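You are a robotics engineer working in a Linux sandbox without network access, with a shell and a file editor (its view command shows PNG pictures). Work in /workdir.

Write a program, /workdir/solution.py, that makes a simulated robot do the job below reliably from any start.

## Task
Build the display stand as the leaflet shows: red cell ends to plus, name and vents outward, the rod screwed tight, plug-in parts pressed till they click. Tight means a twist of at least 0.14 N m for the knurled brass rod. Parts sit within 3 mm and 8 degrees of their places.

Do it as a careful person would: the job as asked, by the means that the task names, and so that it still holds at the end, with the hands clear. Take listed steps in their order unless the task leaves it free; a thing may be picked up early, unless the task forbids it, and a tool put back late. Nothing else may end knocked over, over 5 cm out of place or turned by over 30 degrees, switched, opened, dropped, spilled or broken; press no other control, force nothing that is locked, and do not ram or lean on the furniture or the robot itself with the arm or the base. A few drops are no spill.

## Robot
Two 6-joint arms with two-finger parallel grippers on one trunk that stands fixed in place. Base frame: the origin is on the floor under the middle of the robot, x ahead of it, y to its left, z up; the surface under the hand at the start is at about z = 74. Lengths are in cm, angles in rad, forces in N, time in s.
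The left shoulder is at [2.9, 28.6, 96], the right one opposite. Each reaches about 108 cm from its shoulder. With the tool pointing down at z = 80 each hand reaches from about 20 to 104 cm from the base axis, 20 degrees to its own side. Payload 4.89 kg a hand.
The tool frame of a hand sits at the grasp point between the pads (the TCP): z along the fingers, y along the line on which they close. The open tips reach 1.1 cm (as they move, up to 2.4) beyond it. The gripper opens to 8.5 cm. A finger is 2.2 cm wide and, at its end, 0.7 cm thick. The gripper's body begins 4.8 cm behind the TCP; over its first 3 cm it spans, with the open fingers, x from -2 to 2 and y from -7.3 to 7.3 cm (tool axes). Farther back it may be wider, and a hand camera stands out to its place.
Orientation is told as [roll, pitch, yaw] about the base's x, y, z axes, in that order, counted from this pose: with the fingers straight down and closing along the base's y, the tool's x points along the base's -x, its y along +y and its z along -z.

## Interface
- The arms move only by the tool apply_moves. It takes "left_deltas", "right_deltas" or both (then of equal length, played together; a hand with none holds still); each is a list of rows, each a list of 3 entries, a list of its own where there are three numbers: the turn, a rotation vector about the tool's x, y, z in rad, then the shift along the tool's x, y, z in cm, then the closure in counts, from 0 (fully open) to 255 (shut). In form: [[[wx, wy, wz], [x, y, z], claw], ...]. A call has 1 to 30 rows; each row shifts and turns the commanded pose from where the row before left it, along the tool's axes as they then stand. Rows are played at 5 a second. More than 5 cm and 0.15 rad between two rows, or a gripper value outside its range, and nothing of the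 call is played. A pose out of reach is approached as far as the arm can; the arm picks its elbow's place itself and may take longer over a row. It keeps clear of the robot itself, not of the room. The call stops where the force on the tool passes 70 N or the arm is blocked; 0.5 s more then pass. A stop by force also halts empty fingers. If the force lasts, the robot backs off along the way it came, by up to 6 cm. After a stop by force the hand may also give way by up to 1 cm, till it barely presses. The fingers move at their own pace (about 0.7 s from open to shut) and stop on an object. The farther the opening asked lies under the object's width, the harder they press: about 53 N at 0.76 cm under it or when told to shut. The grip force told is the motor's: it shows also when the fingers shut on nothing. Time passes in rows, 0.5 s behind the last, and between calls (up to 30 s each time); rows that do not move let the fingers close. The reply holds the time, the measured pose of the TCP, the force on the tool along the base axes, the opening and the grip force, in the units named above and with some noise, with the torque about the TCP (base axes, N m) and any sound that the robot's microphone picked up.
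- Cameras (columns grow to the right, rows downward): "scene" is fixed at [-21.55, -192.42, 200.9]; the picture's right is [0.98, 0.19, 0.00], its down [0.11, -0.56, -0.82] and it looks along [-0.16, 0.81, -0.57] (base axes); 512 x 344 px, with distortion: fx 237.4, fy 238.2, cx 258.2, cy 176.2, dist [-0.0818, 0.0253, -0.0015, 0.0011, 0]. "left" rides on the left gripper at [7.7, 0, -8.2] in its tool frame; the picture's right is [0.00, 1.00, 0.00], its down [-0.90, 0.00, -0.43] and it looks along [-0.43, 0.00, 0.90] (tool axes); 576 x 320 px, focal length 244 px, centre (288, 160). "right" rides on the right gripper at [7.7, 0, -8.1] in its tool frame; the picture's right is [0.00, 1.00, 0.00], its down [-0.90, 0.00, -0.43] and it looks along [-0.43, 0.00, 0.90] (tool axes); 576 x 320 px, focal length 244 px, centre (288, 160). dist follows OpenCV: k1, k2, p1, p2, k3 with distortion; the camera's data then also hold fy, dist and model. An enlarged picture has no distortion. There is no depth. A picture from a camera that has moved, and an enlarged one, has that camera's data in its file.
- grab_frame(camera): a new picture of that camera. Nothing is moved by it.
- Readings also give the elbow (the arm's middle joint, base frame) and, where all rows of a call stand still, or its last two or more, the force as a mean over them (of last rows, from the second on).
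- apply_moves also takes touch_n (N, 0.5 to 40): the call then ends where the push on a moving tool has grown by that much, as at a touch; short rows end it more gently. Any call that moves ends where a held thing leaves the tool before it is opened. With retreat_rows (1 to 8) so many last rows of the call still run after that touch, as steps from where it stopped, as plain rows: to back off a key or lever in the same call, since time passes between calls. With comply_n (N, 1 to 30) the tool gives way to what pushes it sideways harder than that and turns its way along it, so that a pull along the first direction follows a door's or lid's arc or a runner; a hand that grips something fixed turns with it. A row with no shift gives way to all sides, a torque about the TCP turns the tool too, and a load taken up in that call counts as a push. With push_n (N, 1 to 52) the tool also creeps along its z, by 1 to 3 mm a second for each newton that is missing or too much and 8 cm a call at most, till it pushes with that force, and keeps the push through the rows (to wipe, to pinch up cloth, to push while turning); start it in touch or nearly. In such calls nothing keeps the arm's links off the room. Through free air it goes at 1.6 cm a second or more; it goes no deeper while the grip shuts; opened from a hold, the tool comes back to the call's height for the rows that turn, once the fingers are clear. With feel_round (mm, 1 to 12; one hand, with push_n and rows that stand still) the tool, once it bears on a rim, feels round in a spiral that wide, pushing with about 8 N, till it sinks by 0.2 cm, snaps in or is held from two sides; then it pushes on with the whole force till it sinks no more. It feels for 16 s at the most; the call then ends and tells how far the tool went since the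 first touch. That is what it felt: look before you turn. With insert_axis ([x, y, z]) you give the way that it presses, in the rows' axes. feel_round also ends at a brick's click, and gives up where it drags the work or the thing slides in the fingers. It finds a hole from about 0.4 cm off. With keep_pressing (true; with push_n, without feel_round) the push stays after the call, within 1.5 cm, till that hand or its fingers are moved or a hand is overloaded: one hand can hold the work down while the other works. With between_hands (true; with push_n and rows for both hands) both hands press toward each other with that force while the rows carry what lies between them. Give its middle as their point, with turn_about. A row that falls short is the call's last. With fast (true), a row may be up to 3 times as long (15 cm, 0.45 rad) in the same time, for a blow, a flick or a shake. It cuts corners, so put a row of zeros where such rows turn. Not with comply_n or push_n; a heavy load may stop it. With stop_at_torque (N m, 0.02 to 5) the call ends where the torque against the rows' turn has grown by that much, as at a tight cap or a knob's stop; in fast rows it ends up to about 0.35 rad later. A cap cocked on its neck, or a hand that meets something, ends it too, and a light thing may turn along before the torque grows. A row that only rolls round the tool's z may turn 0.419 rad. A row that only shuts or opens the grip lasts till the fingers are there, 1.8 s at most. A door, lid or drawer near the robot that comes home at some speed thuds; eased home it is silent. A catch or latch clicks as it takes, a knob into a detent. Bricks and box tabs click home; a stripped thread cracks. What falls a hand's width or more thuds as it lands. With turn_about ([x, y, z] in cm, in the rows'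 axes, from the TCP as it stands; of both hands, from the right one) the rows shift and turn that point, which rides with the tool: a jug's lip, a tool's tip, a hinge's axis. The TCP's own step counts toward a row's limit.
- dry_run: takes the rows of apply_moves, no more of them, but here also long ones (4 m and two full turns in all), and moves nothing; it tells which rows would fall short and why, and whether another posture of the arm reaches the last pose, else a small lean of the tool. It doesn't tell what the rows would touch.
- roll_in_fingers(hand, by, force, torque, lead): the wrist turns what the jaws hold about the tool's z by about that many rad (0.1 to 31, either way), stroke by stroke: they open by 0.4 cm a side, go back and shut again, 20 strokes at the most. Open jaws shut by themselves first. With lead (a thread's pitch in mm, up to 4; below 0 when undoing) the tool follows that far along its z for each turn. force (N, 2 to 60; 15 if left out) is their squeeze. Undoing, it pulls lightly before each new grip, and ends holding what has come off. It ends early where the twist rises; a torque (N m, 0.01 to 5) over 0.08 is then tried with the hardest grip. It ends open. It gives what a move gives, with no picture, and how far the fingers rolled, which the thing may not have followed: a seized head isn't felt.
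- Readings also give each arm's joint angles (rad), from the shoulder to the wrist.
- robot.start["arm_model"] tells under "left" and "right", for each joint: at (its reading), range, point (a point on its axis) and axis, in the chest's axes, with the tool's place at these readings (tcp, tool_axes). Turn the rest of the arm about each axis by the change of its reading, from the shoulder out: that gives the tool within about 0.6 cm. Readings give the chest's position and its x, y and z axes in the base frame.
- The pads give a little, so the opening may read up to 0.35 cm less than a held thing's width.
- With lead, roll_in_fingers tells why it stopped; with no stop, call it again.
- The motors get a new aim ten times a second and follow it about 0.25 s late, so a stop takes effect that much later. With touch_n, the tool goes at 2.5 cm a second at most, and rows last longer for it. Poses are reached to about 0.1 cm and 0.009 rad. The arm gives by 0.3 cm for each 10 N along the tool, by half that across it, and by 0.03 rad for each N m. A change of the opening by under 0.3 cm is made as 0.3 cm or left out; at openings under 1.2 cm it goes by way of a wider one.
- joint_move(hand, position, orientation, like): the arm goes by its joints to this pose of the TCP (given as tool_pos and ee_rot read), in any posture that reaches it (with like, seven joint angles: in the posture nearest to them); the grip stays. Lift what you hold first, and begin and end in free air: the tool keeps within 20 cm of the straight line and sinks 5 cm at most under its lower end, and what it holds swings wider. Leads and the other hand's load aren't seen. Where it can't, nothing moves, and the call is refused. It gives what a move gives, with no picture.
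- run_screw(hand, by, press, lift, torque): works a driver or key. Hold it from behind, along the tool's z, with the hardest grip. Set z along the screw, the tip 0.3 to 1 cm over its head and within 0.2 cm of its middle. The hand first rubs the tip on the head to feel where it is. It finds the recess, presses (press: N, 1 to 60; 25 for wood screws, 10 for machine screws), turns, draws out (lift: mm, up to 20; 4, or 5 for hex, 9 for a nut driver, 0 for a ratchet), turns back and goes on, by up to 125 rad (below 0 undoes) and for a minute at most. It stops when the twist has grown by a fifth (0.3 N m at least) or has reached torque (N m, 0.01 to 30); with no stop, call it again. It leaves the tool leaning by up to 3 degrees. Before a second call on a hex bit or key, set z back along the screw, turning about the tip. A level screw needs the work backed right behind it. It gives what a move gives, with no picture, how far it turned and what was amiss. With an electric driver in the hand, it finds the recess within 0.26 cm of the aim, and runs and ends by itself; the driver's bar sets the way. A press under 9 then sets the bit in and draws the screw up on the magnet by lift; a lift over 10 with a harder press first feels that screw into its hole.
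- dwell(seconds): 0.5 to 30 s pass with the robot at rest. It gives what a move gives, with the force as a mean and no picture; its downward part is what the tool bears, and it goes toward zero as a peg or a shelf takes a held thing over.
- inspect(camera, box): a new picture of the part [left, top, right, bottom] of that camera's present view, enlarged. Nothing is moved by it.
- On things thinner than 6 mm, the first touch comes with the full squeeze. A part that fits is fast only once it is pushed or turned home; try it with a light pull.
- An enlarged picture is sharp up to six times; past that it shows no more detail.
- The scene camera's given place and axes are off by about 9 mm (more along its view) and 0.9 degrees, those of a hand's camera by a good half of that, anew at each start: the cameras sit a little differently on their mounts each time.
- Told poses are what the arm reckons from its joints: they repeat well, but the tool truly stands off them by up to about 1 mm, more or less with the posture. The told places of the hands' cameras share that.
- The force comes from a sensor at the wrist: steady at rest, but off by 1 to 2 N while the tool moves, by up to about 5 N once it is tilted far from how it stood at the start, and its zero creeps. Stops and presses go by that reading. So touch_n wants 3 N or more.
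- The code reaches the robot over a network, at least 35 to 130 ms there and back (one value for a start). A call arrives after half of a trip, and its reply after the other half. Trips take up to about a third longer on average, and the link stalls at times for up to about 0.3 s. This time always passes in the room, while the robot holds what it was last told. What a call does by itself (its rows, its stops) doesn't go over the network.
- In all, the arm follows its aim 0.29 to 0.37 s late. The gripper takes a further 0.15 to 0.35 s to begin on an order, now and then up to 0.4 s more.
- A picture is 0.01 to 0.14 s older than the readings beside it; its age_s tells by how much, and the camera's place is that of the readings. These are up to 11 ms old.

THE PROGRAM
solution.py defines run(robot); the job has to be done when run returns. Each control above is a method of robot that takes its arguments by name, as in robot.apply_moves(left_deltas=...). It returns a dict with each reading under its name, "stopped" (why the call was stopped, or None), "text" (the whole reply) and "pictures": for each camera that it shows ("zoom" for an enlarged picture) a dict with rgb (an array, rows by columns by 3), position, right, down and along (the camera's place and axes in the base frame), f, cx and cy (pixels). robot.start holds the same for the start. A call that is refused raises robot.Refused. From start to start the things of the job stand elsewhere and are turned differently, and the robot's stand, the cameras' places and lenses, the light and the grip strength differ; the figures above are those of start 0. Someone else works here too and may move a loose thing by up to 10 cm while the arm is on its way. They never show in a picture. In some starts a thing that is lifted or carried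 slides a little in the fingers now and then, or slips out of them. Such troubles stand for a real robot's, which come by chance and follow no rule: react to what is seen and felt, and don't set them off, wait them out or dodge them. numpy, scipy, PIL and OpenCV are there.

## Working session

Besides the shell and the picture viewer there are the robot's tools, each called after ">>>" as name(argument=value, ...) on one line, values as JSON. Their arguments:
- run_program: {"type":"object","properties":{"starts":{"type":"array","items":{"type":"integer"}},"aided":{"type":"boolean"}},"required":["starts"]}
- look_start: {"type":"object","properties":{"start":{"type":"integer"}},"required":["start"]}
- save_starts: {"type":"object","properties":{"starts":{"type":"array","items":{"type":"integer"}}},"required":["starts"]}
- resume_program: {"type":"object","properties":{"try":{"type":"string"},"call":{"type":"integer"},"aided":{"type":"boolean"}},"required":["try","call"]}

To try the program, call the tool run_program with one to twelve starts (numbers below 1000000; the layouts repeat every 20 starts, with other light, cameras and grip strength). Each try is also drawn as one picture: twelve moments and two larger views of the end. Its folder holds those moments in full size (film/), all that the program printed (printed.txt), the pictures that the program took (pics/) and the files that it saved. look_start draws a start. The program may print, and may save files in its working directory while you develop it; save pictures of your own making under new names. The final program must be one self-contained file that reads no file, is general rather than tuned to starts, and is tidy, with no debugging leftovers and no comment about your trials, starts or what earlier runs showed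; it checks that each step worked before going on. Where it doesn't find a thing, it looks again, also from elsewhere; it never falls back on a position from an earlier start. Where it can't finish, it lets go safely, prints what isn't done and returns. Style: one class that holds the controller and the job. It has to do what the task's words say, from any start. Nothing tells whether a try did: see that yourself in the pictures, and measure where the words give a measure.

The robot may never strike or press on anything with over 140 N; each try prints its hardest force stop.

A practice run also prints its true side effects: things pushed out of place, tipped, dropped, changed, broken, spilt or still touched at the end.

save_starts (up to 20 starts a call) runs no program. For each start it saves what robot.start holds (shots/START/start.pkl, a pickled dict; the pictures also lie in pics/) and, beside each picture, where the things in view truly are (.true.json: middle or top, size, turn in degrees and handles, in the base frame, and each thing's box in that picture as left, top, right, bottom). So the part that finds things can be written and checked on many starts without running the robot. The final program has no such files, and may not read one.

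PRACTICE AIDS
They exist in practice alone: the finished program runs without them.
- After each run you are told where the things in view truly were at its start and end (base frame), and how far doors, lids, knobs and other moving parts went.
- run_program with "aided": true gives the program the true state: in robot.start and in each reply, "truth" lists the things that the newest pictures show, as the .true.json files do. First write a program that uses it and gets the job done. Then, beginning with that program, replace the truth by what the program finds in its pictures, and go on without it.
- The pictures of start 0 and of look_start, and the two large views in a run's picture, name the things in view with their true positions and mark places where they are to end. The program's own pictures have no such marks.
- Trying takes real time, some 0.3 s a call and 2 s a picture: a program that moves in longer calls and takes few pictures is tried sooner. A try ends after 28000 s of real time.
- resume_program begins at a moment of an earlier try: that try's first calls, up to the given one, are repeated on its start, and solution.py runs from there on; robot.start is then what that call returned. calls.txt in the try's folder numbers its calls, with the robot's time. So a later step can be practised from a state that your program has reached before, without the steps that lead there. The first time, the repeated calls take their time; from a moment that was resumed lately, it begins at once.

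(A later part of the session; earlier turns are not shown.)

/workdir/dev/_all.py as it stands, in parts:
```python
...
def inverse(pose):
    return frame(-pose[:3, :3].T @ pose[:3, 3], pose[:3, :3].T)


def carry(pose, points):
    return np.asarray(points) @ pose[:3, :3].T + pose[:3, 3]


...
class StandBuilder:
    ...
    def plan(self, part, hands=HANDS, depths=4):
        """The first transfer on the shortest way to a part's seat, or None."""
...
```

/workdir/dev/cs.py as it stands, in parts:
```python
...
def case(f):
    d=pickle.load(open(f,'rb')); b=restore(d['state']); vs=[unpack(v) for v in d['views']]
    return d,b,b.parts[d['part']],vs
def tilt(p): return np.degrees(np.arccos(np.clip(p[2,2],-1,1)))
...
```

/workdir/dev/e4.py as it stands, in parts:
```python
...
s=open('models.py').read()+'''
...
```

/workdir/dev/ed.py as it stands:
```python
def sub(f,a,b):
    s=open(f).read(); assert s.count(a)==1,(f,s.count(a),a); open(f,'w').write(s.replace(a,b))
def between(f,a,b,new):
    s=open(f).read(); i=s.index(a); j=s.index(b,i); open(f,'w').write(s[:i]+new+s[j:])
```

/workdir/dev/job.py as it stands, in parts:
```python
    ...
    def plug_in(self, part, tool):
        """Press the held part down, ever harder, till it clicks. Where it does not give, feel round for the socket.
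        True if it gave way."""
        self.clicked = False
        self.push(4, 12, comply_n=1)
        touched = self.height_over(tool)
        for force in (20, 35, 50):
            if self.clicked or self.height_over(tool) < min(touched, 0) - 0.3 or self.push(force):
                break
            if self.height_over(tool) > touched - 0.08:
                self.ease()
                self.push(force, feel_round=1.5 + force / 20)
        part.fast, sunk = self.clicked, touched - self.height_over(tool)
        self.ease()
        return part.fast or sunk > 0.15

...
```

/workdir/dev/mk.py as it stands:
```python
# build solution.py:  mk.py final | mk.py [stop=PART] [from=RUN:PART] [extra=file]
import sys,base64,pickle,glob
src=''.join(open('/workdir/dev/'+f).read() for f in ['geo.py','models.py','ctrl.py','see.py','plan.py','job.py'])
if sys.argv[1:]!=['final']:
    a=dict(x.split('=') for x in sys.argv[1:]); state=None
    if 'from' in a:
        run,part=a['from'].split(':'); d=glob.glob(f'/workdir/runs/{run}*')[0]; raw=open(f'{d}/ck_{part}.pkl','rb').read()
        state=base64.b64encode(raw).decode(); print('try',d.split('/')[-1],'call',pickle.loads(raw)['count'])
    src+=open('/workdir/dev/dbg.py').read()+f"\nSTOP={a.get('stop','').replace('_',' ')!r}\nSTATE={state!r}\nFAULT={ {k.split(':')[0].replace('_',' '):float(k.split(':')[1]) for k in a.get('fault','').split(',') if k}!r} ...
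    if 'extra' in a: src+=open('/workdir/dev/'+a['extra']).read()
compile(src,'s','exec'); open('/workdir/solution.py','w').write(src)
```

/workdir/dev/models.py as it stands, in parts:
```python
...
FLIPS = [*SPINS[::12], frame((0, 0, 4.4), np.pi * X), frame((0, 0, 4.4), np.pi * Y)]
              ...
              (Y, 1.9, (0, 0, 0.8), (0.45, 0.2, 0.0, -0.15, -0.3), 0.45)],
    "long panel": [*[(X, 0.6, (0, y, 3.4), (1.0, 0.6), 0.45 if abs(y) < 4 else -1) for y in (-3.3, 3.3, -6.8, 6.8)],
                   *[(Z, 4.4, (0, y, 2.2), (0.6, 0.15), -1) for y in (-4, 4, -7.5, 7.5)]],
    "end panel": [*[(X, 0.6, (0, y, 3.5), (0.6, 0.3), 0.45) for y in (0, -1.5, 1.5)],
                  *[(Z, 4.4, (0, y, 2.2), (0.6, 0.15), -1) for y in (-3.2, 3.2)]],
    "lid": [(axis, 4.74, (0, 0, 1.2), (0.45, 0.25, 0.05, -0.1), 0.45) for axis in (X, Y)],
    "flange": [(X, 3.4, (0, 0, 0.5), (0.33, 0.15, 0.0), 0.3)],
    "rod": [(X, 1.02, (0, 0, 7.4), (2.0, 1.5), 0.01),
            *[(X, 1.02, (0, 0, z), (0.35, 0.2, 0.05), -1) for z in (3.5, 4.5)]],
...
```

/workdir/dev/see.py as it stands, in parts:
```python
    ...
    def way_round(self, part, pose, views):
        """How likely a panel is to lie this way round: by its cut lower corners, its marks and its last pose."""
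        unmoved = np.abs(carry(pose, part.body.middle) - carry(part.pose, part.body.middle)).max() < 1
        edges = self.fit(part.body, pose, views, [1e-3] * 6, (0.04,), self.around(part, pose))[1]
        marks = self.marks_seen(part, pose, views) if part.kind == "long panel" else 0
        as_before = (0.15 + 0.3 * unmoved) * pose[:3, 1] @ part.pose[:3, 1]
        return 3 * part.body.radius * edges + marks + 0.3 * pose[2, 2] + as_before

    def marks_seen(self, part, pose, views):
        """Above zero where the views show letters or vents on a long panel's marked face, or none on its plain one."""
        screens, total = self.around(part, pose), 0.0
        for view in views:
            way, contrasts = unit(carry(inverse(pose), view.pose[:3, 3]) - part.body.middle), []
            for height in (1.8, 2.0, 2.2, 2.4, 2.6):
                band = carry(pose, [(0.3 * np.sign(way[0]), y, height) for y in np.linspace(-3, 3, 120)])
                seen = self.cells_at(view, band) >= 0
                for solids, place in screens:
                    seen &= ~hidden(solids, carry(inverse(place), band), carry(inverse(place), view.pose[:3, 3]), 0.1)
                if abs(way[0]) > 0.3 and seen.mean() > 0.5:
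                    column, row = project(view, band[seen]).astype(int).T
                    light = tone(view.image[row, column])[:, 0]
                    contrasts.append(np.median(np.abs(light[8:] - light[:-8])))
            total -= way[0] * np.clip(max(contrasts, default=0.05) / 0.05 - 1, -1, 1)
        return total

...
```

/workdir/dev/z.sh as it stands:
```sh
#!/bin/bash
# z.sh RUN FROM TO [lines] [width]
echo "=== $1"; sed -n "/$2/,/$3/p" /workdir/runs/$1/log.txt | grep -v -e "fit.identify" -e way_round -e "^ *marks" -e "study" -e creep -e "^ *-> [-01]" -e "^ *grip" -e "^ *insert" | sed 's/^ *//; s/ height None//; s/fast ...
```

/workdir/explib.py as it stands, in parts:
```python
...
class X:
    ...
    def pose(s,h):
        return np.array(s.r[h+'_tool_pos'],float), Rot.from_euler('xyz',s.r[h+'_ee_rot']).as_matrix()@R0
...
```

```bash
cd /workdir/dev; sed -n '/INJECTED right panel/,/FAILED/p' ../runs/027_start55/log.txt | grep -a -e found -e "#[0-9]* t" | sed 's/^ *//; s/ height None//; s/apply //' | cut -c1-120 | head -16; ./z.sh 027_start51 "insert knob" "let_go" 12 170; ls ../runs/027_start55/case*id_end* | head -2
```

```text
found right panel <[60.22 -17.08 78.42] 108> true[.04 -.01 -.05] tilt106
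#359 t704 r n8 push7 p[62.68 -18.24 80.56] f[-1.1, -0.9, 6.9] w0.0 
#360 t705 r n25 touc12 p[62.62 -18.09 80.63] f[0.1, -0.3, 4.1] w0.0 stopped in row 4: TOUCH
found right panel <[60.56 -17.29 78.97] 124> true[.07 . .07] tilt123
#374 t745 r n8 push7 p[62.57 -17.83 80.85] f[-0.2, -0.8, 6.8] w0.0 
#375 t746 r n25 touc12 p[62.52 -17.78 80.88] f[-0.8, -0.2, 1.6] w0.0 stopped in row 4: TOUCH
found right panel <[60.6 -17.34 79.04] 126> true[.06 .03 -.04] tilt125
#389 t780 r n8 push7 p[62.47 -18.12 81.15] f[-2.6, -3.0, 7.7] w0.0 
found right panel <[60.26 -17.12 78.61] 114> true[.06 -.05 -.] tilt113
#423 t883 r n8 push7 p[62.17 -18.19 81.04] f[-2.1, -0.4, 8.0] w0.0 
found right panel <[60.09 -16.97 78.22] 106> true[.09 -.05 .09] tilt107
#457 t964 r n8 push7 p[62.54 -18.23 80.56] f[-1.0, -0.8, 6.2] w0.0 
#458 t965 r n25 touc12 p[62.47 -18.19 80.59] f[-0.8, 0.2, 1.2] w0.0 stopped in row 4: TOUCH
found right panel <[63.87 -19.07 76.52] 62> true[-.03 .01 .14] tilt118
#472 t1005 r n8 push7 p[62.42 -18.58 80.33] f[-1.0, -3.1, 6.9] w0.0 
#473 t1007 r n25 touc12 p[62.39 -18.51 80.35] f[-1.0, -0.2, 0.0] w0.0 stopped in row 4: TOUCH
=== 027_start51
weigh knob #587 0.66 -0.68 [.04 -.08 -.09] [. .02 .] true[-.09 .08 .28] tilt0
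rf lid #588 1.00 0.23 [-.011 -.009 -.001]
rf dimmer #589 0.62 -0.95 [.007 -.004 .]
settle x3 p[62.01 -12.62 85.57]
#593 t1173 r n12 push4 comp1 p[62.02 -12.59 84.75] f[-1.8, -1.5, 5.3] w2.4 
#594 t1175 r n8 push20 p[62.04 -12.51 84.66] f[-5.9, -0.1, 20.7] w2.4 
#595 t1178 r n8 push35 p[62.01 -12.39 84.12] f[-9.6, 0.7, 33.9] w2.4 
#596 t1180 r n8 push50 p[62.03 -12.43 83.34] f[-13.2, -0.6, 50.5] w2.35 
NOT ENTERED knob
weigh knob #600 0.28 -0.27 [.01 . -.12] [. -. .] true[-.04 .23 1.38] tilt31
rf lid #601 0.98 0.26 [.037 -.021 -.001]
rf dimmer #602 0.67 -0.94 [.004 .007 .]
../runs/027_start55/case_0353_id_endpanel.pkl
../runs/027_start55/case_0368_id_endpanel.pkl
```

```bash
cd /workdir/dev; export OMP_NUM_THREADS=1 OPENBLAS_NUM_THREADS=1; python3 - <<'E'
from ed import *
sub('see.py','np.clip(max(contrasts, default=0.05) / 0.05 - 1, -1, 1)','np.clip(max(contrasts, default=0.13) / 0.05 - 2.6, -1.5, 1.5)')
sub('job.py','> touched - 0.08:','> touched - 0.18:')
sub('job.py','sunk > 0.15','sunk > 0.18')
between('models.py','    "long panel": [*[(X, 0.6','    "lid": [(axis','''    "long panel": [*[(X, 0.6, (0, y, 3.4), (1.0, 0.6), 0.45 if abs(y) < 4 else -1) for y in (-3.3, 3.3, -6.8, 6.8)],
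                   *[(Z, 4.4, (0, y, 2.2), (0.6, 0.15), -1) for y in (-4, 4, -7.5, 7.5)],
                   *[(X, 0.6, (0, y, 1.4), (0.6,), -1) for y in (-8, 8)]],
    "end panel": [*[(X, 0.6, (0, y, 3.5), (0.6, 0.3), 0.45) for y in (0, -1.5, 1.5)],
                  *[(Z, 4.4, (0, y, 2.2), (0.6, 0.15), -1) for y in (-3.2, 3.2)],
                  *[(X, 0.6, (0, y, z), (0.5,), -1) for y in (-3.4, 3.4) for z in (2.2, 3.3, 1.1)]],
''')
E
python3 mk.py stop=none; cat > t31.py <<'E'
from cs import *
import time
for f in sorted(glob.glob(sys.argv[1]))[int(sys.argv[2]):int(sys.argv[3])]:
    d,b,p,vs=case(f); p.pose=d['result'].pose; p.misses=[]; t=time.time(); s=b.plan(p)
    print(f[-22:-4],carry(inverse(b.stand)@p.pose,p.body.middle).round(1),'up',p.pose[2,:3].round(2),s and (s.hand,s.purpose,s.width,round(tilt(s.take)),round(tilt(s.give)),round(tilt(s.goal))),'%.0fs'%(time.time()-t),flush=True)
E
head -5 t23.py; (timeout 500 python3 t31.py '../runs/027_start55/case*id_end*' 0 4 > a.out &  timeout 500 python3 t31.py '../runs/027_start55/case*id_end*' 6 12 > b.out; wait); cat a.out b.out
```

```text
from har import *
import glob,collections
def unpack(d):
    v=Record(**{k:x for k,x in d.items() if k not in('png','tones')}); v.rgb=cv2.imdecode(d['png'],1); v.image=v.rgb.astype(np.float32)
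    t=cv2.imdecode(d['tones'],-1); v.tones=np.ascontiguousarray(t).view('<i4')[...,0]-1; return v
e_0353_id_endpanel [  0.1 -10.1   2.9] up [-0.84  0.44 -0.31] None 1s
e_0368_id_endpanel [  0.3 -10.    2.9] up [-0.76  0.33 -0.56] None 4s
e_0383_id_endpanel [  0.3 -10.    2.9] up [-0.74  0.32 -0.59] None 4s
e_0398_id_endpanel [ -1.1 -11.9   4.2] up [0. 1. 0.] ('right', 'rest', 0.6, 135, 135, 0) 10s
e_0432_id_endpanel [ -1.5 -12.2   4.3] up [ 0.  1. -0.] ('right', 'rest', 0.6, 135, 135, 0) 9s
e_0440_id_endpanel [ -1.3 -11.5   4.5] up [ 0.  1. -0.] ('right', 'rest', 0.6, 135, 135, 0) 6s
e_0451_id_endpanel [ -0.  -10.    2.8] up [-0.86  0.43 -0.28] None 1s
e_0466_id_endpanel [  0.2 -10.2   2.7] up [0.81 0.35 0.47] None 7s
e_0481_id_endpanel [  0.2 -10.2   2.8] up [-0.75  0.29 -0.59] None 4s
e_0496_id_endpanel [ -1.6 -10.8   3.9] up [ 0.66  0.73 -0.16] ('right', 'offer', 4.4, 151, 132, 45) 5s
```

```bash
cd /workdir/dev; export OMP_NUM_THREADS=1 OPENBLAS_NUM_THREADS=1; cat > t32.py <<'E'
from cs import *
n=0;m=[]
for f in sorted(glob.glob('../runs/02[1-9]*/case_*_id_longpanel.pkl')):
    d,b,p,vs=case(f); r=d['result']
    if r.rating<0.65: continue
    w=[b.way_round(p,r.pose@fl,vs) for fl in FLIPS]; n+=1; m.append(np.sort(w)[-1]-np.sort(w)[-2])
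    if np.argmax(w): print('now differs',f[8:-17],np.round(w,2),'agrees with last pose:',(r.pose@FLIPS[np.argmax(w)])[:3,1]@p.pose[:3,1]>0)
print(n,np.sort(m)[:6].round(2))
E
python3 t32.py; python3 wrap.py w; python3 mk.py final; cp ../solution.py final_b.py; mkdir -p bak9; cp geo.py models.py ctrl.py see.py plan.py job.py bak9/; grep -n "def plug_in" -A17 ../solution.py
```

```text
now differs 027_start54/case_0277 [25.48 27.24 24.17 25.37] agrees with last pose: True
now differs 027_start56/case_0282 [26.62 28.3  25.27 26.35] agrees with last pose: True
84 [0.62 0.75 0.78 0.84 0.86 0.87]
1695:    def plug_in(self, part, tool):
1696-        """Press the held part down, ever harder, till it clicks. Where it does not give, feel round for the socket.
1697-        True if it gave way."""
1698-        self.clicked = False
1699-        self.push(4, 12, comply_n=1)
1700-        touched = self.height_over(tool)
1701-        for force in (20, 35, 50):
1702-            if self.clicked or self.height_over(tool) < min(touched, 0) - 0.3 or self.push(force):
1703-                break
1704-            if self.height_over(tool) > touched - 0.18:
1705-                self.ease()
1706-                self.push(force, feel_round=1.5 + force / 20)
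1707-        part.fast, sunk = self.clicked, touched - self.height_over(tool)
1708-        self.ease()
1709-        return part.fast or sunk > 0.18
1710-
1711-    def screw(self):
1712-        """Turn the rod between the fingers till it is tight. True if it is."""
```

>>> run_program(starts=[122,123,124,125,126,127,128,129,130,131,132,133])

```text
start 122: the program ran to its end; ended at 1236 s after 579 calls; force stops 0; side effects: none; picture: runs/028_start122/film.png
truly, at the start (base frame, cm): ballast weight middle [45.6, -5.3, 74.8], turned 47.0 degrees; name panel middle [72.0, 22.5, 77.1], turned -90.0 degrees; vent panel middle [77.0, 22.5, 77.1], turned -90.0 degrees; end panel middle [82.0, 28.0, 77.1], turned -90.0 degrees; end panel middle [82.0, 16.5, 77.1], turned -90.0 degrees; stand lid middle [76.5, -29.5, 75.8], turned -90.0 degrees; brass flange middle [65.0, -20.0, 75.4], turned -90.0 degrees; green cell middle [63.6, 15.5, 75.6], turned 43.0 degrees; green cell middle [47.0, 20.6, 74.7], turned -26.0 degrees; dimmer board middle [63.8, 28.6, 76.0], turned 38.0 degrees; orange relay middle [75.3, 34.3, 75.7], turned -129.0 degrees; knurled brass rod middle [65.0, -27.0, 79.8], turned -90.0 degrees; padded rod head middle [66.7, -38.8, 75.8], turned -113.0 degrees; dimmer knob middle [45.5, -19.3, 74.8], turned 123.0 degrees; stand floor middle [67.0, -3.0, 79.4], turned -90.0 degrees; blue project board middle [69.5, -3.0, 74.9], turned -90.0 degrees
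truly, at the end (base frame, cm): name panel middle [62.2, -3.0, 78.1], turned -90.0 degrees; vent panel middle [71.8, -3.1, 78.1], turned -90.0 degrees; end panel middle [67.0, 6.6, 78.1], turned -180.0 degrees; end panel middle [67.1, -12.6, 78.1], turned -180.0 degrees; stand lid middle [67.0, -3.0, 81.2], turned -90.0 degrees; brass flange middle [67.0, -3.0, 82.6], turned -139.0 degrees; green cell middle [65.1, 2.5, 77.0], turned -90.0 degrees; dimmer board middle [67.0, -9.0, 79.0], turned -90.0 degrees; orange relay middle [67.0, -10.5, 77.5], turned 90.0 degrees; knurled brass rod middle [67.0, -3.0, 88.1], turned -152.0 degrees; padded rod head middle [67.0, -3.0, 93.1], turned -133.0 degrees; dimmer knob middle [67.0, -7.7, 81.8], turned 48.0 degrees
The stand is built.

start 123: the program ran to its end; ended at 1185 s after 585 calls; force stops 0; side effects: none; picture: runs/028_start123/film.png
truly, at the start (base frame, cm): ballast weight middle [48.6, -6.2, 75.7], turned 73.0 degrees; name panel middle [67.0, 22.5, 77.1], turned -90.0 degrees; vent panel middle [72.0, 22.5, 77.1], turned -90.0 degrees; end panel middle [77.0, 28.0, 77.1], turned -90.0 degrees; end panel middle [77.0, 16.5, 77.1], turned -90.0 degrees; stand lid middle [71.5, -29.5, 75.8], turned -90.0 degrees; brass flange middle [60.0, -20.0, 75.4], turned -90.0 degrees; green cell middle [41.9, 20.5, 74.7], turned -170.0 degrees; green cell middle [57.5, 15.3, 75.6], turned -132.0 degrees; dimmer board middle [44.8, 32.5, 75.1], turned -81.0 degrees; orange relay middle [65.5, 39.3, 74.7], turned -7.0 degrees; knurled brass rod middle [60.0, -27.0, 79.8], turned -90.0 degrees; padded rod head middle [62.9, -35.8, 75.8], turned 101.0 degrees; dimmer knob middle [49.5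, -32.8, 75.7], turned 41.0 degrees; stand floor middle [62.0, -3.0, 79.4], turned -90.0 degrees; blue project board middle [64.5, -3.0, 74.9], turned -90.0 degrees
truly, at the end (base frame, cm): ballast weight middle [62.0, -3.0, 76.7], turned 167.0 degrees; name panel middle [57.1, -2.9, 78.1], turned -90.0 degrees; vent panel middle [66.7, -3.0, 78.1], turned -90.0 degrees; end panel middle [62.1, 6.7, 78.1], turned 180.0 degrees; end panel middle [61.9, -12.6, 78.1], turned 179.0 degrees; stand lid middle [62.0, -2.9, 81.2], turned -91.0 degrees; brass flange middle [61.9, -3.0, 82.6], turned -132.0 degrees; green cell middle [63.9, 2.5, 77.0], turned -90.0 degrees; green cell middle [60.1, 2.6, 77.0], turned -90.0 degrees; dimmer board middle [61.9, -9.0, 79.0], turned -91.0 degrees; orange relay middle [61.9, -10.5, 77.6], turned 90.0 degrees; knurled brass rod middle [61.9, -3.0, 88.1], turned -155.0 degrees; padded rod head middle [61.9, -3.0, 93.1], turned 101.0 degrees; dimmer knob middle [61.9, -7.7, 81.8], turned -23.0 degrees
Trouble: the weight slipped out of the fingers.
The stand is built.

start 124: the program ran to its end; ended at 1058 s after 505 calls; force stops 0; side effects: none; picture: runs/028_start124/film.png
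truly, at the start (base frame, cm): ballast weight middle [52.3, -1.7, 75.7], turned 105.0 degrees; name panel middle [67.0, 17.5, 77.1], turned -90.0 degrees; vent panel middle [72.0, 17.5, 77.1], turned -90.0 degrees; end panel middle [77.0, 23.0, 77.1], turned -90.0 degrees; end panel middle [77.0, 11.5, 77.1], turned -90.0 degrees; stand lid middle [76.6, -42.1, 75.8], turned 156.0 degrees; brass flange middle [60.0, -25.0, 75.4], turned -90.0 degrees; green cell middle [45.0, 16.7, 74.7], turned -130.0 degrees; green cell middle [51.3, -10.7, 75.6], turned -81.0 degrees; dimmer board middle [50.4, 27.9, 75.9], turned 82.0 degrees; orange relay middle [61.0, 25.5, 75.7], turned -90.0 degrees; knurled brass rod middle [55.6, -47.2, 75.5], turned -85.0 degrees; padded rod head middle [65.0, -22.2, 75.8], turned 93.0 degrees; dimmer knob middle [47.8, -28.3, 75.4], turned -15.0 degrees; stand floor middle [62.0, -8.0, 79.4], turned -90.0 degrees; blue project board middle [64.5, -8.0, 74.9], turned -90.0 degrees
truly, at the end (base frame, cm): ballast weight middle [62.1, -7.9, 76.7], turned 165.0 degrees; name panel middle [57.2, -8.0, 78.1], turned -90.0 degrees; vent panel middle [66.8, -8.1, 78.1], turned -90.0 degrees; end panel middle [62.0, 1.6, 78.1], turned -180.0 degrees; end panel middle [62.1, -17.6, 78.1], turned -180.0 degrees; stand lid middle [62.1, -8.0, 81.2], turned -89.0 degrees; brass flange middle [62.1, -8.1, 82.6], turned -94.0 degrees; green cell middle [60.2, -2.5, 77.0], turned -90.0 degrees; green cell middle [64.0, -2.5, 77.0], turned -90.0 degrees; dimmer board middle [62.1, -14.0, 79.0], turned -90.0 degrees; orange relay middle [62.1, -15.5, 77.5], turned -91.0 degrees; knurled brass rod middle [62.1, -8.0, 88.1], turned -146.0 degrees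; padded rod head middle [62.1, -8.0, 93.1], turned 154.0 degrees; dimmer knob middle [62.1, -12.7, 81.8], turned -68.0 degrees
The stand is built.

start 125: the program ran to its end; ended at 1046 s after 498 calls; force stops 0; side effects: none; picture: runs/028_start125/film.png
truly, at the start (base frame, cm): ballast weight middle [54.4, 16.8, 75.7], turned 31.0 degrees; name panel middle [67.0, 27.5, 77.1], turned -90.0 degrees; vent panel middle [72.0, 27.5, 77.1], turned -90.0 degrees; end panel middle [77.0, 33.0, 77.1], turned -90.0 degrees; end panel middle [77.0, 21.5, 77.1], turned -90.0 degrees; stand lid middle [73.1, -31.0, 75.8], turned 77.0 degrees; brass flange middle [60.0, -15.0, 75.4], turned -90.0 degrees; green cell middle [56.9, 26.0, 75.6], turned -90.0 degrees; dimmer board middle [51.6, 34.2, 76.0], turned -176.0 degrees; orange relay middle [71.7, 40.5, 75.7], turned 142.0 degrees; knurled brass rod middle [56.9, -36.0, 75.8], turned 156.0 degrees; padded rod head middle [62.7, -33.7, 75.8], turned 94.0 degrees; dimmer knob middle [51.6, -27.9, 75.7], turned 92.0 degrees; blue t-shirt middle [79.8, 57.3, 78.4], its own corners (two of the hem, then the upper outer ends) [[79.0, 66.7, 74.3], [81.6, 56.3, 74.2], [66.9, 65.4, 75.2], [85.7, 64.2, 74.1]], the middle of its top edge [76.6, 46.3, 74.5], 12% lying open; stand floor middle [62.0, 2.0, 79.4], turned -90.0 degrees; blue project board middle [64.5, 2.0, 74.9], turned -90.0 degrees
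truly, at the end (base frame, cm): ballast weight middle [62.0, 1.9, 76.7], turned 86.0 degrees; name panel middle [57.3, 2.0, 78.1], turned -90.0 degrees; vent panel middle [66.9, 1.9, 78.1], turned -90.0 degrees; end panel middle [62.0, 11.6, 78.1], turned 0.0 degrees; end panel middle [62.1, -7.7, 78.1], turned 0.0 degrees; stand lid middle [62.1, 1.9, 81.2], turned -90.0 degrees; brass flange middle [62.1, 1.9, 82.6], turned -86.0 degrees; green cell middle [64.0, 7.5, 77.0], turned -90.0 degrees; orange relay middle [62.1, -5.5, 77.5], turned -90.0 degrees; knurled brass rod middle [62.1, 2.0, 88.1], turned -126.0 degrees; padded rod head middle [62.1, 2.0, 93.1], turned 94.0 degrees; dimmer knob middle [62.1, -2.7, 81.8], turned 11.0 degrees
The stand is built.

start 126: the program ran to its end; ended at 1134 s after 548 calls; force stops 0; side effects: none; picture: runs/028_start126/film.png
truly, at the start (base frame, cm): ballast weight middle [60.8, -6.9, 75.7], turned -70.0 degrees; name panel middle [77.0, 27.5, 77.1], turned -90.0 degrees; vent panel middle [82.0, 27.5, 77.1], turned -90.0 degrees; end panel middle [87.0, 33.0, 77.1], turned -90.0 degrees; end panel middle [87.0, 21.5, 77.1], turned -90.0 degrees; stand lid middle [81.5, -24.5, 75.8], turned -90.0 degrees; brass flange middle [70.0, -15.0, 75.4], turned -90.0 degrees; green cell middle [69.3, 17.4, 75.6], turned 6.0 degrees; green cell middle [47.7, 21.1, 74.7], turned 17.0 degrees; dimmer board middle [61.1, 35.6, 76.0], turned -166.0 degrees; orange relay middle [75.9, 40.7, 75.7], turned 77.0 degrees; knurled brass rod middle [72.5, -33.8, 75.8], turned -111.0 degrees; padded rod head middle [71.6, -23.0, 75.8], turned -115.0 degrees; dimmer knob middle [44.1, -20.5, 74.8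], turned -163.0 degrees; blue t-shirt middle [89.8, 57.3, 78.4], its own corners (two of the hem, then the upper outer ends) [[89.0, 66.7, 74.3], [91.6, 56.3, 74.2], [76.9, 65.4, 75.2], [95.7, 64.2, 74.1]], the middle of its top edge [86.6, 46.3, 74.5], 12% lying open; stand floor middle [72.0, 2.0, 79.4], turned -90.0 degrees
truly, at the end (base frame, cm): ballast weight middle [72.1, 1.9, 76.7], turned -123.0 degrees; name panel middle [67.3, 2.1, 78.1], turned -90.0 degrees; vent panel middle [76.9, 1.9, 78.1], turned -90.0 degrees; end panel middle [72.0, 11.6, 78.1], turned -180.0 degrees; end panel middle [72.1, -7.6, 78.1], turned 0.0 degrees; stand lid middle [72.0, 2.0, 81.2], turned -90.0 degrees; brass flange middle [72.1, 2.0, 82.6], turned -87.0 degrees; green cell middle [74.0, 7.5, 77.0], turned -90.0 degrees; dimmer board middle [72.1, -4.0, 79.0], turned -90.0 degrees; orange relay middle [72.1, -5.5, 77.6], turned 90.0 degrees; knurled brass rod middle [72.1, 2.0, 88.1], turned -160.0 degrees; padded rod head middle [72.1, 2.0, 93.1], turned -111.0 degrees; dimmer knob middle [72.1, -2.7, 81.8], turned 118.0 degrees
The stand is built.

start 127: the program ran to its end; ended at 691 s after 301 calls; force stops 0; side effects: none; picture: runs/028_start127/film.png
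truly, at the start (base frame, cm): ballast weight middle [38.5, 25.9, 74.8], turned -4.0 degrees; name panel middle [62.0, 32.5, 77.1], turned -90.0 degrees; vent panel middle [67.0, 32.5, 77.1], turned -90.0 degrees; end panel middle [72.0, 38.0, 77.1], turned -90.0 degrees; end panel middle [72.0, 26.5, 77.1], turned -90.0 degrees; stand lid middle [66.5, -19.5, 75.8], turned -90.0 degrees; brass flange middle [55.0, -10.0, 75.4], turned -90.0 degrees; green cell middle [46.2, 10.9, 75.6], turned -147.0 degrees; green cell middle [51.9, 31.0, 75.6], turned -90.0 degrees; dimmer board middle [40.5, 40.4, 75.6], turned -58.0 degrees; orange relay middle [63.0, 48.9, 74.7], turned -174.0 degrees; knurled brass rod middle [56.9, -16.1, 75.8], turned 12.0 degrees; padded rod head middle [55.6, -27.3, 75.8], turned 171.0 degrees; dimmer knob middle [46.3, -6.9, 75.7], turned 107.0 degrees; stand floor middle [57.0, 7.0, 79.4], turned -90.0 degrees; blue project board middle [59.5, 7.0, 74.9], turned -90.0 degrees
truly, at the end (base frame, cm): ballast weight middle [57.1, 7.0, 76.7], turned -62.0 degrees; name panel middle [62.0, 32.5, 77.1], turned -90.0 degrees; vent panel middle [67.0, 32.5, 77.1], turned -90.0 degrees; end panel middle [72.0, 38.0, 77.1], turned -90.0 degrees; end panel middle [72.0, 26.5, 77.1], turned -90.0 degrees; stand lid middle [66.5, -19.5, 75.8], turned -90.0 degrees; brass flange middle [55.0, -10.0, 75.4], turned -90.0 degrees; green cell middle [55.2, 12.5, 77.0], turned -90.0 degrees; green cell middle [59.0, 12.5, 77.0], turned -90.0 degrees; dimmer board middle [37.0, 8.8, 75.1], turned -151.0 degrees; orange relay middle [63.0, 48.9, 74.7], turned -174.0 degrees; knurled brass rod middle [56.9, -16.1, 75.8], turned 15.0 degrees; padded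 rod head middle [55.6, -27.3, 75.8], turned 171.0 degrees; dimmer knob middle [46.3, -6.9, 75.7], turned 107.0 degrees; blue t-shirt middle [74.8, 62.3, 78.4], its own corners (two of the hem, then the upper outer ends) [[74.0, 71.7, 74.3], [76.6, 61.3, 74.2], [61.9, 70.4, 75.2], [80.7, 69.2, 74.1]], the middle of its top edge [71.6, 51.3, 74.5], 12% lying open
Stopped: the dimmer does not go in.
Not fitted: dimmer, relay, name panel, vent panel, left panel, right panel, lid, flange, rod, knob, head.

start 128: the program ran to its end; ended at 1139 s after 543 calls; force stops 0; side effects: none; picture: runs/028_start128/film.png
truly, at the start (base frame, cm): ballast weight middle [54.3, -6.6, 74.8], turned 114.0 degrees; name panel middle [77.0, 22.5, 77.1], turned -90.0 degrees; vent panel middle [82.0, 22.5, 77.1], turned -90.0 degrees; end panel middle [87.0, 28.0, 77.1], turned -90.0 degrees; end panel middle [87.0, 16.5, 77.1], turned -90.0 degrees; stand lid middle [83.2, -29.7, 75.8], turned -90.0 degrees; brass flange middle [70.0, -20.0, 75.4], turned -90.0 degrees; green cell middle [55.5, 16.1, 74.7], turned 162.0 degrees; green cell middle [69.3, 12.6, 75.6], turned 138.0 degrees; dimmer board middle [55.7, 32.0, 75.5], turned -22.0 degrees; orange relay middle [80.0, 38.7, 74.7], turned 27.0 degrees; knurled brass rod middle [70.6, -28.3, 75.8], turned -150.0 degrees; padded rod head middle [71.0, -39.7, 75.8], turned 23.0 degrees; dimmer knob middle [46.2, -30.3, 74.8], turned -17.0 degrees; stand floor middle [72.0, -3.0, 79.4], turned -90.0 degrees; blue project board middle [74.5, -3.0, 74.9], turned -90.0 degrees
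truly, at the end (base frame, cm): ballast weight middle [72.2, -3.0, 76.7], turned 56.0 degrees; name panel middle [67.3, -3.0, 78.1], turned -90.0 degrees; vent panel middle [76.9, -3.0, 78.1], turned -90.0 degrees; end panel middle [72.0, 6.6, 78.1], turned 0.0 degrees; end panel middle [72.1, -12.6, 78.1], turned 0.0 degrees; stand lid middle [72.1, -3.1, 81.2], turned -90.0 degrees; brass flange middle [72.2, -3.1, 82.6], turned -41.0 degrees; green cell middle [70.2, 2.5, 77.0], turned -90.0 degrees; green cell middle [74.0, 2.5, 77.0], turned -90.0 degrees; dimmer board middle [72.1, -9.0, 79.0], turned -90.0 degrees; orange relay middle [72.1, -10.5, 77.5], turned 90.0 degrees; knurled brass rod middle [72.1, -3.0, 88.1], turned -121.0 degrees; padded rod head middle [72.1, -3.0, 93.1], turned 15.0 degrees; dimmer knob middle [72.1, -7.7, 81.8], turned -91.0 degrees
The stand is built.

start 129: the program ran to its end; ended at 1191 s after 562 calls; force stops 0; side effects: none; picture: runs/028_start129/film.png
truly, at the start (base frame, cm): ballast weight middle [71.9, 7.3, 75.7], turned 21.0 degrees; name panel middle [82.0, 17.5, 77.1], turned -90.0 degrees; vent panel middle [87.0, 17.5, 77.1], turned -90.0 degrees; end panel middle [92.0, 23.0, 77.1], turned -90.0 degrees; end panel middle [92.0, 11.5, 77.1], turned -90.0 degrees; stand lid middle [91.0, -39.1, 75.8], turned -12.0 degrees; brass flange middle [75.0, -25.0, 75.4], turned -90.0 degrees; green cell middle [64.8, 14.3, 75.6], turned -88.0 degrees; green cell middle [58.4, 17.1, 74.7], turned 144.0 degrees; dimmer board middle [63.0, 27.5, 75.6], turned 84.0 degrees; orange relay middle [93.2, 30.7, 75.7], turned 130.0 degrees; knurled brass rod middle [75.0, -37.3, 75.8],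 turned 3.0 degrees; padded rod head middle [74.3, -43.6, 75.8], turned -166.0 degrees; dimmer knob middle [62.8, -31.9, 75.3], turned 9.0 degrees; stand floor middle [77.0, -8.0, 79.4], turned -90.0 degrees; blue project board middle [79.5, -8.0, 74.9], turned -90.0 degrees
truly, at the end (base frame, cm): ballast weight middle [77.1, -7.9, 76.7], turned 92.0 degrees; name panel middle [72.2, -8.0, 78.1], turned -90.0 degrees; vent panel middle [81.9, -8.0, 78.1], turned -90.0 degrees; end panel middle [77.0, 1.6, 78.1], turned 0.0 degrees; end panel middle [77.0, -17.6, 78.1], turned 0.0 degrees; stand lid middle [77.1, -8.0, 81.2], turned -90.0 degrees; brass flange middle [77.0, -8.0, 82.6], turned -87.0 degrees; green cell middle [75.1, -2.5, 77.0], turned -90.0 degrees; green cell middle [78.9, -2.5, 77.0], turned -90.0 degrees; dimmer board middle [77.0, -14.0, 79.0], turned -90.0 degrees; orange relay middle [77.0, -15.5, 77.6], turned 89.0 degrees; knurled brass rod middle [77.0, -8.0, 88.1], turned 135.0 degrees; padded rod head middle [77.0, -8.0, 93.1], turned 179.0 degrees; dimmer knob middle [77.0, -12.7, 81.8], turned -67.0 degrees
The stand is built.

start 130: the program ran to its end; ended at 1084 s after 518 calls; force stops 0; side effects: none; picture: runs/028_start130/film.png
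truly, at the start (base frame, cm): ballast weight middle [56.7, 2.5, 75.7], turned -72.0 degrees; name panel middle [72.0, 22.5, 77.1], turned -90.0 degrees; vent panel middle [77.0, 22.5, 77.1], turned -90.0 degrees; end panel middle [82.0, 28.0, 77.1], turned -90.0 degrees; end panel middle [82.0, 16.5, 77.1], turned -90.0 degrees; stand lid middle [76.5, -29.5, 75.8], turned -90.0 degrees; brass flange middle [65.0, -20.0, 75.4], turned -90.0 degrees; green cell middle [55.8, 13.9, 75.6], turned -116.0 degrees; green cell middle [61.3, 14.6, 75.6], turned 75.0 degrees; dimmer board middle [49.0, 26.4, 75.1], turned -173.0 degrees; orange relay middle [73.6, 34.7, 75.7], turned -147.0 degrees; knurled brass rod middle [67.8, -34.0, 76.1], turned -41.0 degrees; padded rod head middle [61.5, -37.2, 75.8], turned -161.0 degrees; stand floor middle [67.0, -3.0, 79.4], turned -90.0 degrees; blue project board middle [69.5, -3.0, 74.9], turned -90.0 degrees; blue t-shirt middle [84.8, 52.3, 78.4], its own corners (two of the hem, then the upper outer ends) [[84.0, 61.7, 74.3], [86.6, 51.3, 74.2], [71.9, 60.4, 75.2], [90.7, 59.2, 74.1]], the middle of its top edge [81.6, 41.3, 74.5], 12% lying open
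truly, at the end (base frame, cm): ballast weight middle [67.0, -3.0, 76.7], turned -142.0 degrees; name panel middle [62.3, -3.0, 78.1], turned -90.0 degrees; vent panel middle [71.9, -3.1, 78.1], turned -90.0 degrees; end panel middle [67.0, 6.6, 78.1], turned -180.0 degrees; end panel middle [67.1, -12.6, 78.1], turned -180.0 degrees; stand lid middle [67.0, -3.1, 81.2], turned -89.0 degrees; brass flange middle [67.1, -3.1, 82.6], turned -41.0 degrees; green cell middle [69.0, 2.5, 77.0], turned -90.0 degrees; green cell middle [65.2, 2.5, 77.0], turned -90.0 degrees; dimmer board middle [67.1, -9.0, 79.0], turned -91.0 degrees; orange relay middle [67.0, -10.5, 77.5], turned -90.0 degrees; knurled brass rod middle [67.1, -3.0, 88.1], turned -129.0 degrees; padded rod head middle [67.1, -3.0, 93.1], turned -168.0 degrees; dimmer knob middle [67.1, -7.7, 81.8], turned 124.0 degrees
Trouble: the name panel slipped out of the fingers.
The stand is built.

start 131: the program ran to its end; ended at 1380 s after 647 calls; force stops 0; side effects: none; picture: runs/028_start131/film.png
truly, at the start (base frame, cm): ballast weight middle [51.4, -10.8, 75.7], turned 37.0 degrees; name panel middle [67.0, 17.5, 77.1], turned -90.0 degrees; vent panel middle [72.0, 17.5, 77.1], turned -90.0 degrees; end panel middle [77.0, 23.0, 77.1], turned -90.0 degrees; end panel middle [77.0, 11.5, 77.1], turned -90.0 degrees; stand lid middle [72.3, -44.3, 75.8], turned 89.0 degrees; brass flange middle [60.0, -25.0, 75.4], turned -90.0 degrees; green cell middle [51.0, 3.0, 75.6], turned 116.0 degrees; orange relay middle [70.1, 33.8, 74.7], turned -160.0 degrees; knurled brass rod middle [62.5, -34.5, 75.8], turned -43.0 degrees; padded rod head middle [61.1, -39.2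, 75.8], turned -63.0 degrees; stand floor middle [62.0, -8.0, 79.4], turned -90.0 degrees; blue project board middle [64.5, -8.0, 74.9], turned -90.0 degrees; blue t-shirt middle [79.8, 47.3, 78.4], its own corners (two of the hem, then the upper outer ends) [[79.0, 56.7, 74.3], [81.6, 46.3, 74.2], [66.9, 55.4, 75.2], [85.7, 54.2, 74.1]], the middle of its top edge [76.6, 36.3, 74.5], 12% lying open; stand leaflet middle [92.1, -6.6, 87.3], turned -89.0 degrees
truly, at the end (base frame, cm): ballast weight middle [62.1, -8.0, 76.7], turned -7.0 degrees; name panel middle [57.3, -8.0, 78.1], turned -90.0 degrees; vent panel middle [66.8, -7.9, 78.1], turned -90.0 degrees; end panel middle [62.0, 1.6, 78.1], turned -180.0 degrees; end panel middle [62.1, -17.6, 78.1], turned -180.0 degrees; stand lid middle [62.0, -8.0, 81.2], turned -90.0 degrees; brass flange middle [62.0, -8.0, 82.6], turned -86.0 degrees; green cell middle [63.9, -2.5, 77.0], turned -90.0 degrees; orange relay middle [62.0, -15.5, 77.6], turned -90.0 degrees; knurled brass rod middle [62.0, -8.0, 88.1], turned 67.0 degrees; padded rod head middle [62.0, -8.0, 93.1], turned -75.0 degrees; dimmer knob middle [62.0, -12.7, 81.8], turned 119.0 degrees
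Trouble: the left panel slipped out of the fingers.
The stand is built.

start 132: the program ran to its end; ended at 1288 s after 573 calls; force stops 0; side effects: none; picture: runs/028_start132/film.png
truly, at the start (base frame, cm): ballast weight middle [61.1, 12.4, 75.7], turned -173.0 degrees; name panel middle [77.0, 22.5, 77.1], turned -90.0 degrees; vent panel middle [82.0, 22.5, 77.1], turned -90.0 degrees; end panel middle [87.0, 28.0, 77.1], turned -90.0 degrees; end panel middle [87.0, 16.5, 77.1], turned -90.0 degrees; stand lid middle [81.5, -29.5, 75.8], turned -90.0 degrees; brass flange middle [70.0, -20.0, 75.4], turned -90.0 degrees; green cell middle [61.9, 3.1, 75.6], turned 163.0 degrees; green cell middle [67.4, 13.6, 75.6], turned -174.0 degrees; dimmer board middle [52.9, 29.7, 75.1], turned -60.0 degrees; orange relay middle [75.8, 36.0, 75.7], turned -10.0 degrees; knurled brass rod middle [66.5, -50.8, 75.0], turned -31.0 degrees; padded rod head middle [71.2, -35.7, 75.8], turned 178.0 degrees; dimmer knob middle [54.3, -29.2, 74.8], turned 92.0 degrees; stand floor middle [72.0, -3.0, 79.4], turned -90.0 degrees; blue project board middle [74.5, -3.0, 74.9], turned -90.0 degrees
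truly, at the end (base frame, cm): ballast weight middle [72.0, -3.1, 76.7], turned -119.0 degrees; name panel middle [67.2, -2.9, 78.1], turned -90.0 degrees; vent panel middle [76.8, -3.1, 78.1], turned -90.0 degrees; end panel middle [72.1, 6.6, 78.1], turned 180.0 degrees; end panel middle [72.0, -12.6, 78.1], turned 180.0 degrees; stand lid middle [72.0, -3.0, 81.2], turned -90.0 degrees; brass flange middle [72.1, -3.0, 82.6], turned -39.0 degrees; green cell middle [74.0, 2.5, 77.0], turned -90.0 degrees; green cell middle [70.2, 2.5, 77.0], turned -90.0 degrees; dimmer board middle [72.1, -9.0, 79.0], turned -90.0 degrees; orange relay middle [72.1, -10.5, 77.5], turned 89.0 degrees; knurled brass rod middle [72.1, -3.0, 88.1], turned 38.0 degrees; padded rod head middle [72.1, -3.0, 93.1], turned 159.0 degrees; dimmer knob middle [72.1, -7.7, 81.8], turned 26.0 degrees
Trouble: the front cell slipped out of the fingers.
The stand is built.

start 133: the program ran to its end; ended at 1278 s after 590 calls; force stops 0; side effects: none; picture: runs/028_start133/film.png
truly, at the start (base frame, cm): ballast weight middle [50.0, 21.4, 75.7], turned 173.0 degrees; name panel middle [67.0, 27.5, 77.1], turned -90.0 degrees; vent panel middle [72.0, 27.5, 77.1], turned -90.0 degrees; end panel middle [77.0, 33.0, 77.1], turned -90.0 degrees; end panel middle [77.0, 21.5, 77.1], turned -90.0 degrees; stand lid middle [71.5, -24.5, 75.8], turned -90.0 degrees; brass flange middle [60.0, -15.0, 75.4], turned -90.0 degrees; green cell middle [52.4, 5.2, 75.6], turned -122.0 degrees; green cell middle [52.1, 13.8, 75.6], turned 1.0 degrees; dimmer board middle [45.1, 36.4, 75.5], turned -60.0 degrees; orange relay middle [65.9, 39.3, 75.7], turned -36.0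 degrees; knurled brass rod middle [60.9, -38.9, 75.4], turned -116.0 degrees; padded rod head middle [61.6, -30.7, 75.8], turned 77.0 degrees; dimmer knob middle [51.2, -23.4, 75.7], turned -123.0 degrees; stand floor middle [62.0, 2.0, 79.4], turned -90.0 degrees; blue t-shirt middle [79.8, 57.3, 78.4], its own corners (two of the hem, then the upper outer ends) [[79.0, 66.7, 74.3], [81.6, 56.3, 74.2], [66.9, 65.4, 75.2], [85.7, 64.2, 74.1]], the middle of its top edge [76.6, 46.3, 74.5], 12% lying open
truly, at the end (base frame, cm): ballast weight middle [62.1, 2.1, 76.7], turned 98.0 degrees; name panel middle [57.3, 2.1, 78.1], turned -90.0 degrees; vent panel middle [66.9, 2.0, 78.1], turned -90.0 degrees; end panel middle [62.1, 11.6, 78.1], turned 180.0 degrees; end panel middle [62.1, -7.5, 78.1], turned 0.0 degrees; stand lid middle [62.1, 2.0, 81.2], turned -90.0 degrees; brass flange middle [62.2, 2.0, 82.6], turned -91.0 degrees; green cell middle [60.2, 7.5, 77.0], turned -90.0 degrees; green cell middle [64.0, 7.5, 77.0], turned -90.0 degrees; dimmer board middle [62.1, -4.0, 79.0], turned -90.0 degrees; orange relay middle [62.1, -5.5, 77.5], turned 89.0 degrees; knurled brass rod middle [62.1, 2.0, 88.1], turned 38.0 degrees; padded rod head middle [62.1, 2.0, 93.1], turned 64.0 degrees; dimmer knob middle [62.1, -2.7, 81.8], turned 159.0 degrees
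Trouble: the dimmer slipped out of the fingers.
The stand is built.
```

```bash
cd /workdir; ls; ls runs | tail -15; ls runs/028_start127; cat runs/028_start127/printed.txt | tail -30; wc -l solution.py; diff solution.py dev/final_b.py && echo same
```

```text
dev
explib.py
main1.py
main2.py
main3.py
mont.py
pics
runs
shots
solution.py
start0
tab.py
027_start56
027_start57
027_start58
028_start122
028_start123
028_start124
028_start125
028_start126
028_start127
028_start128
028_start129
028_start130
028_start131
028_start132
028_start133
calls.txt
film
film.png
pics
printed.txt
solution.py
Stopped: the dimmer does not go in.
Not fitted: dimmer, relay, name panel, vent panel, left panel, right panel, lid, flange, rod, knob, head.
1864 solution.py
same
```

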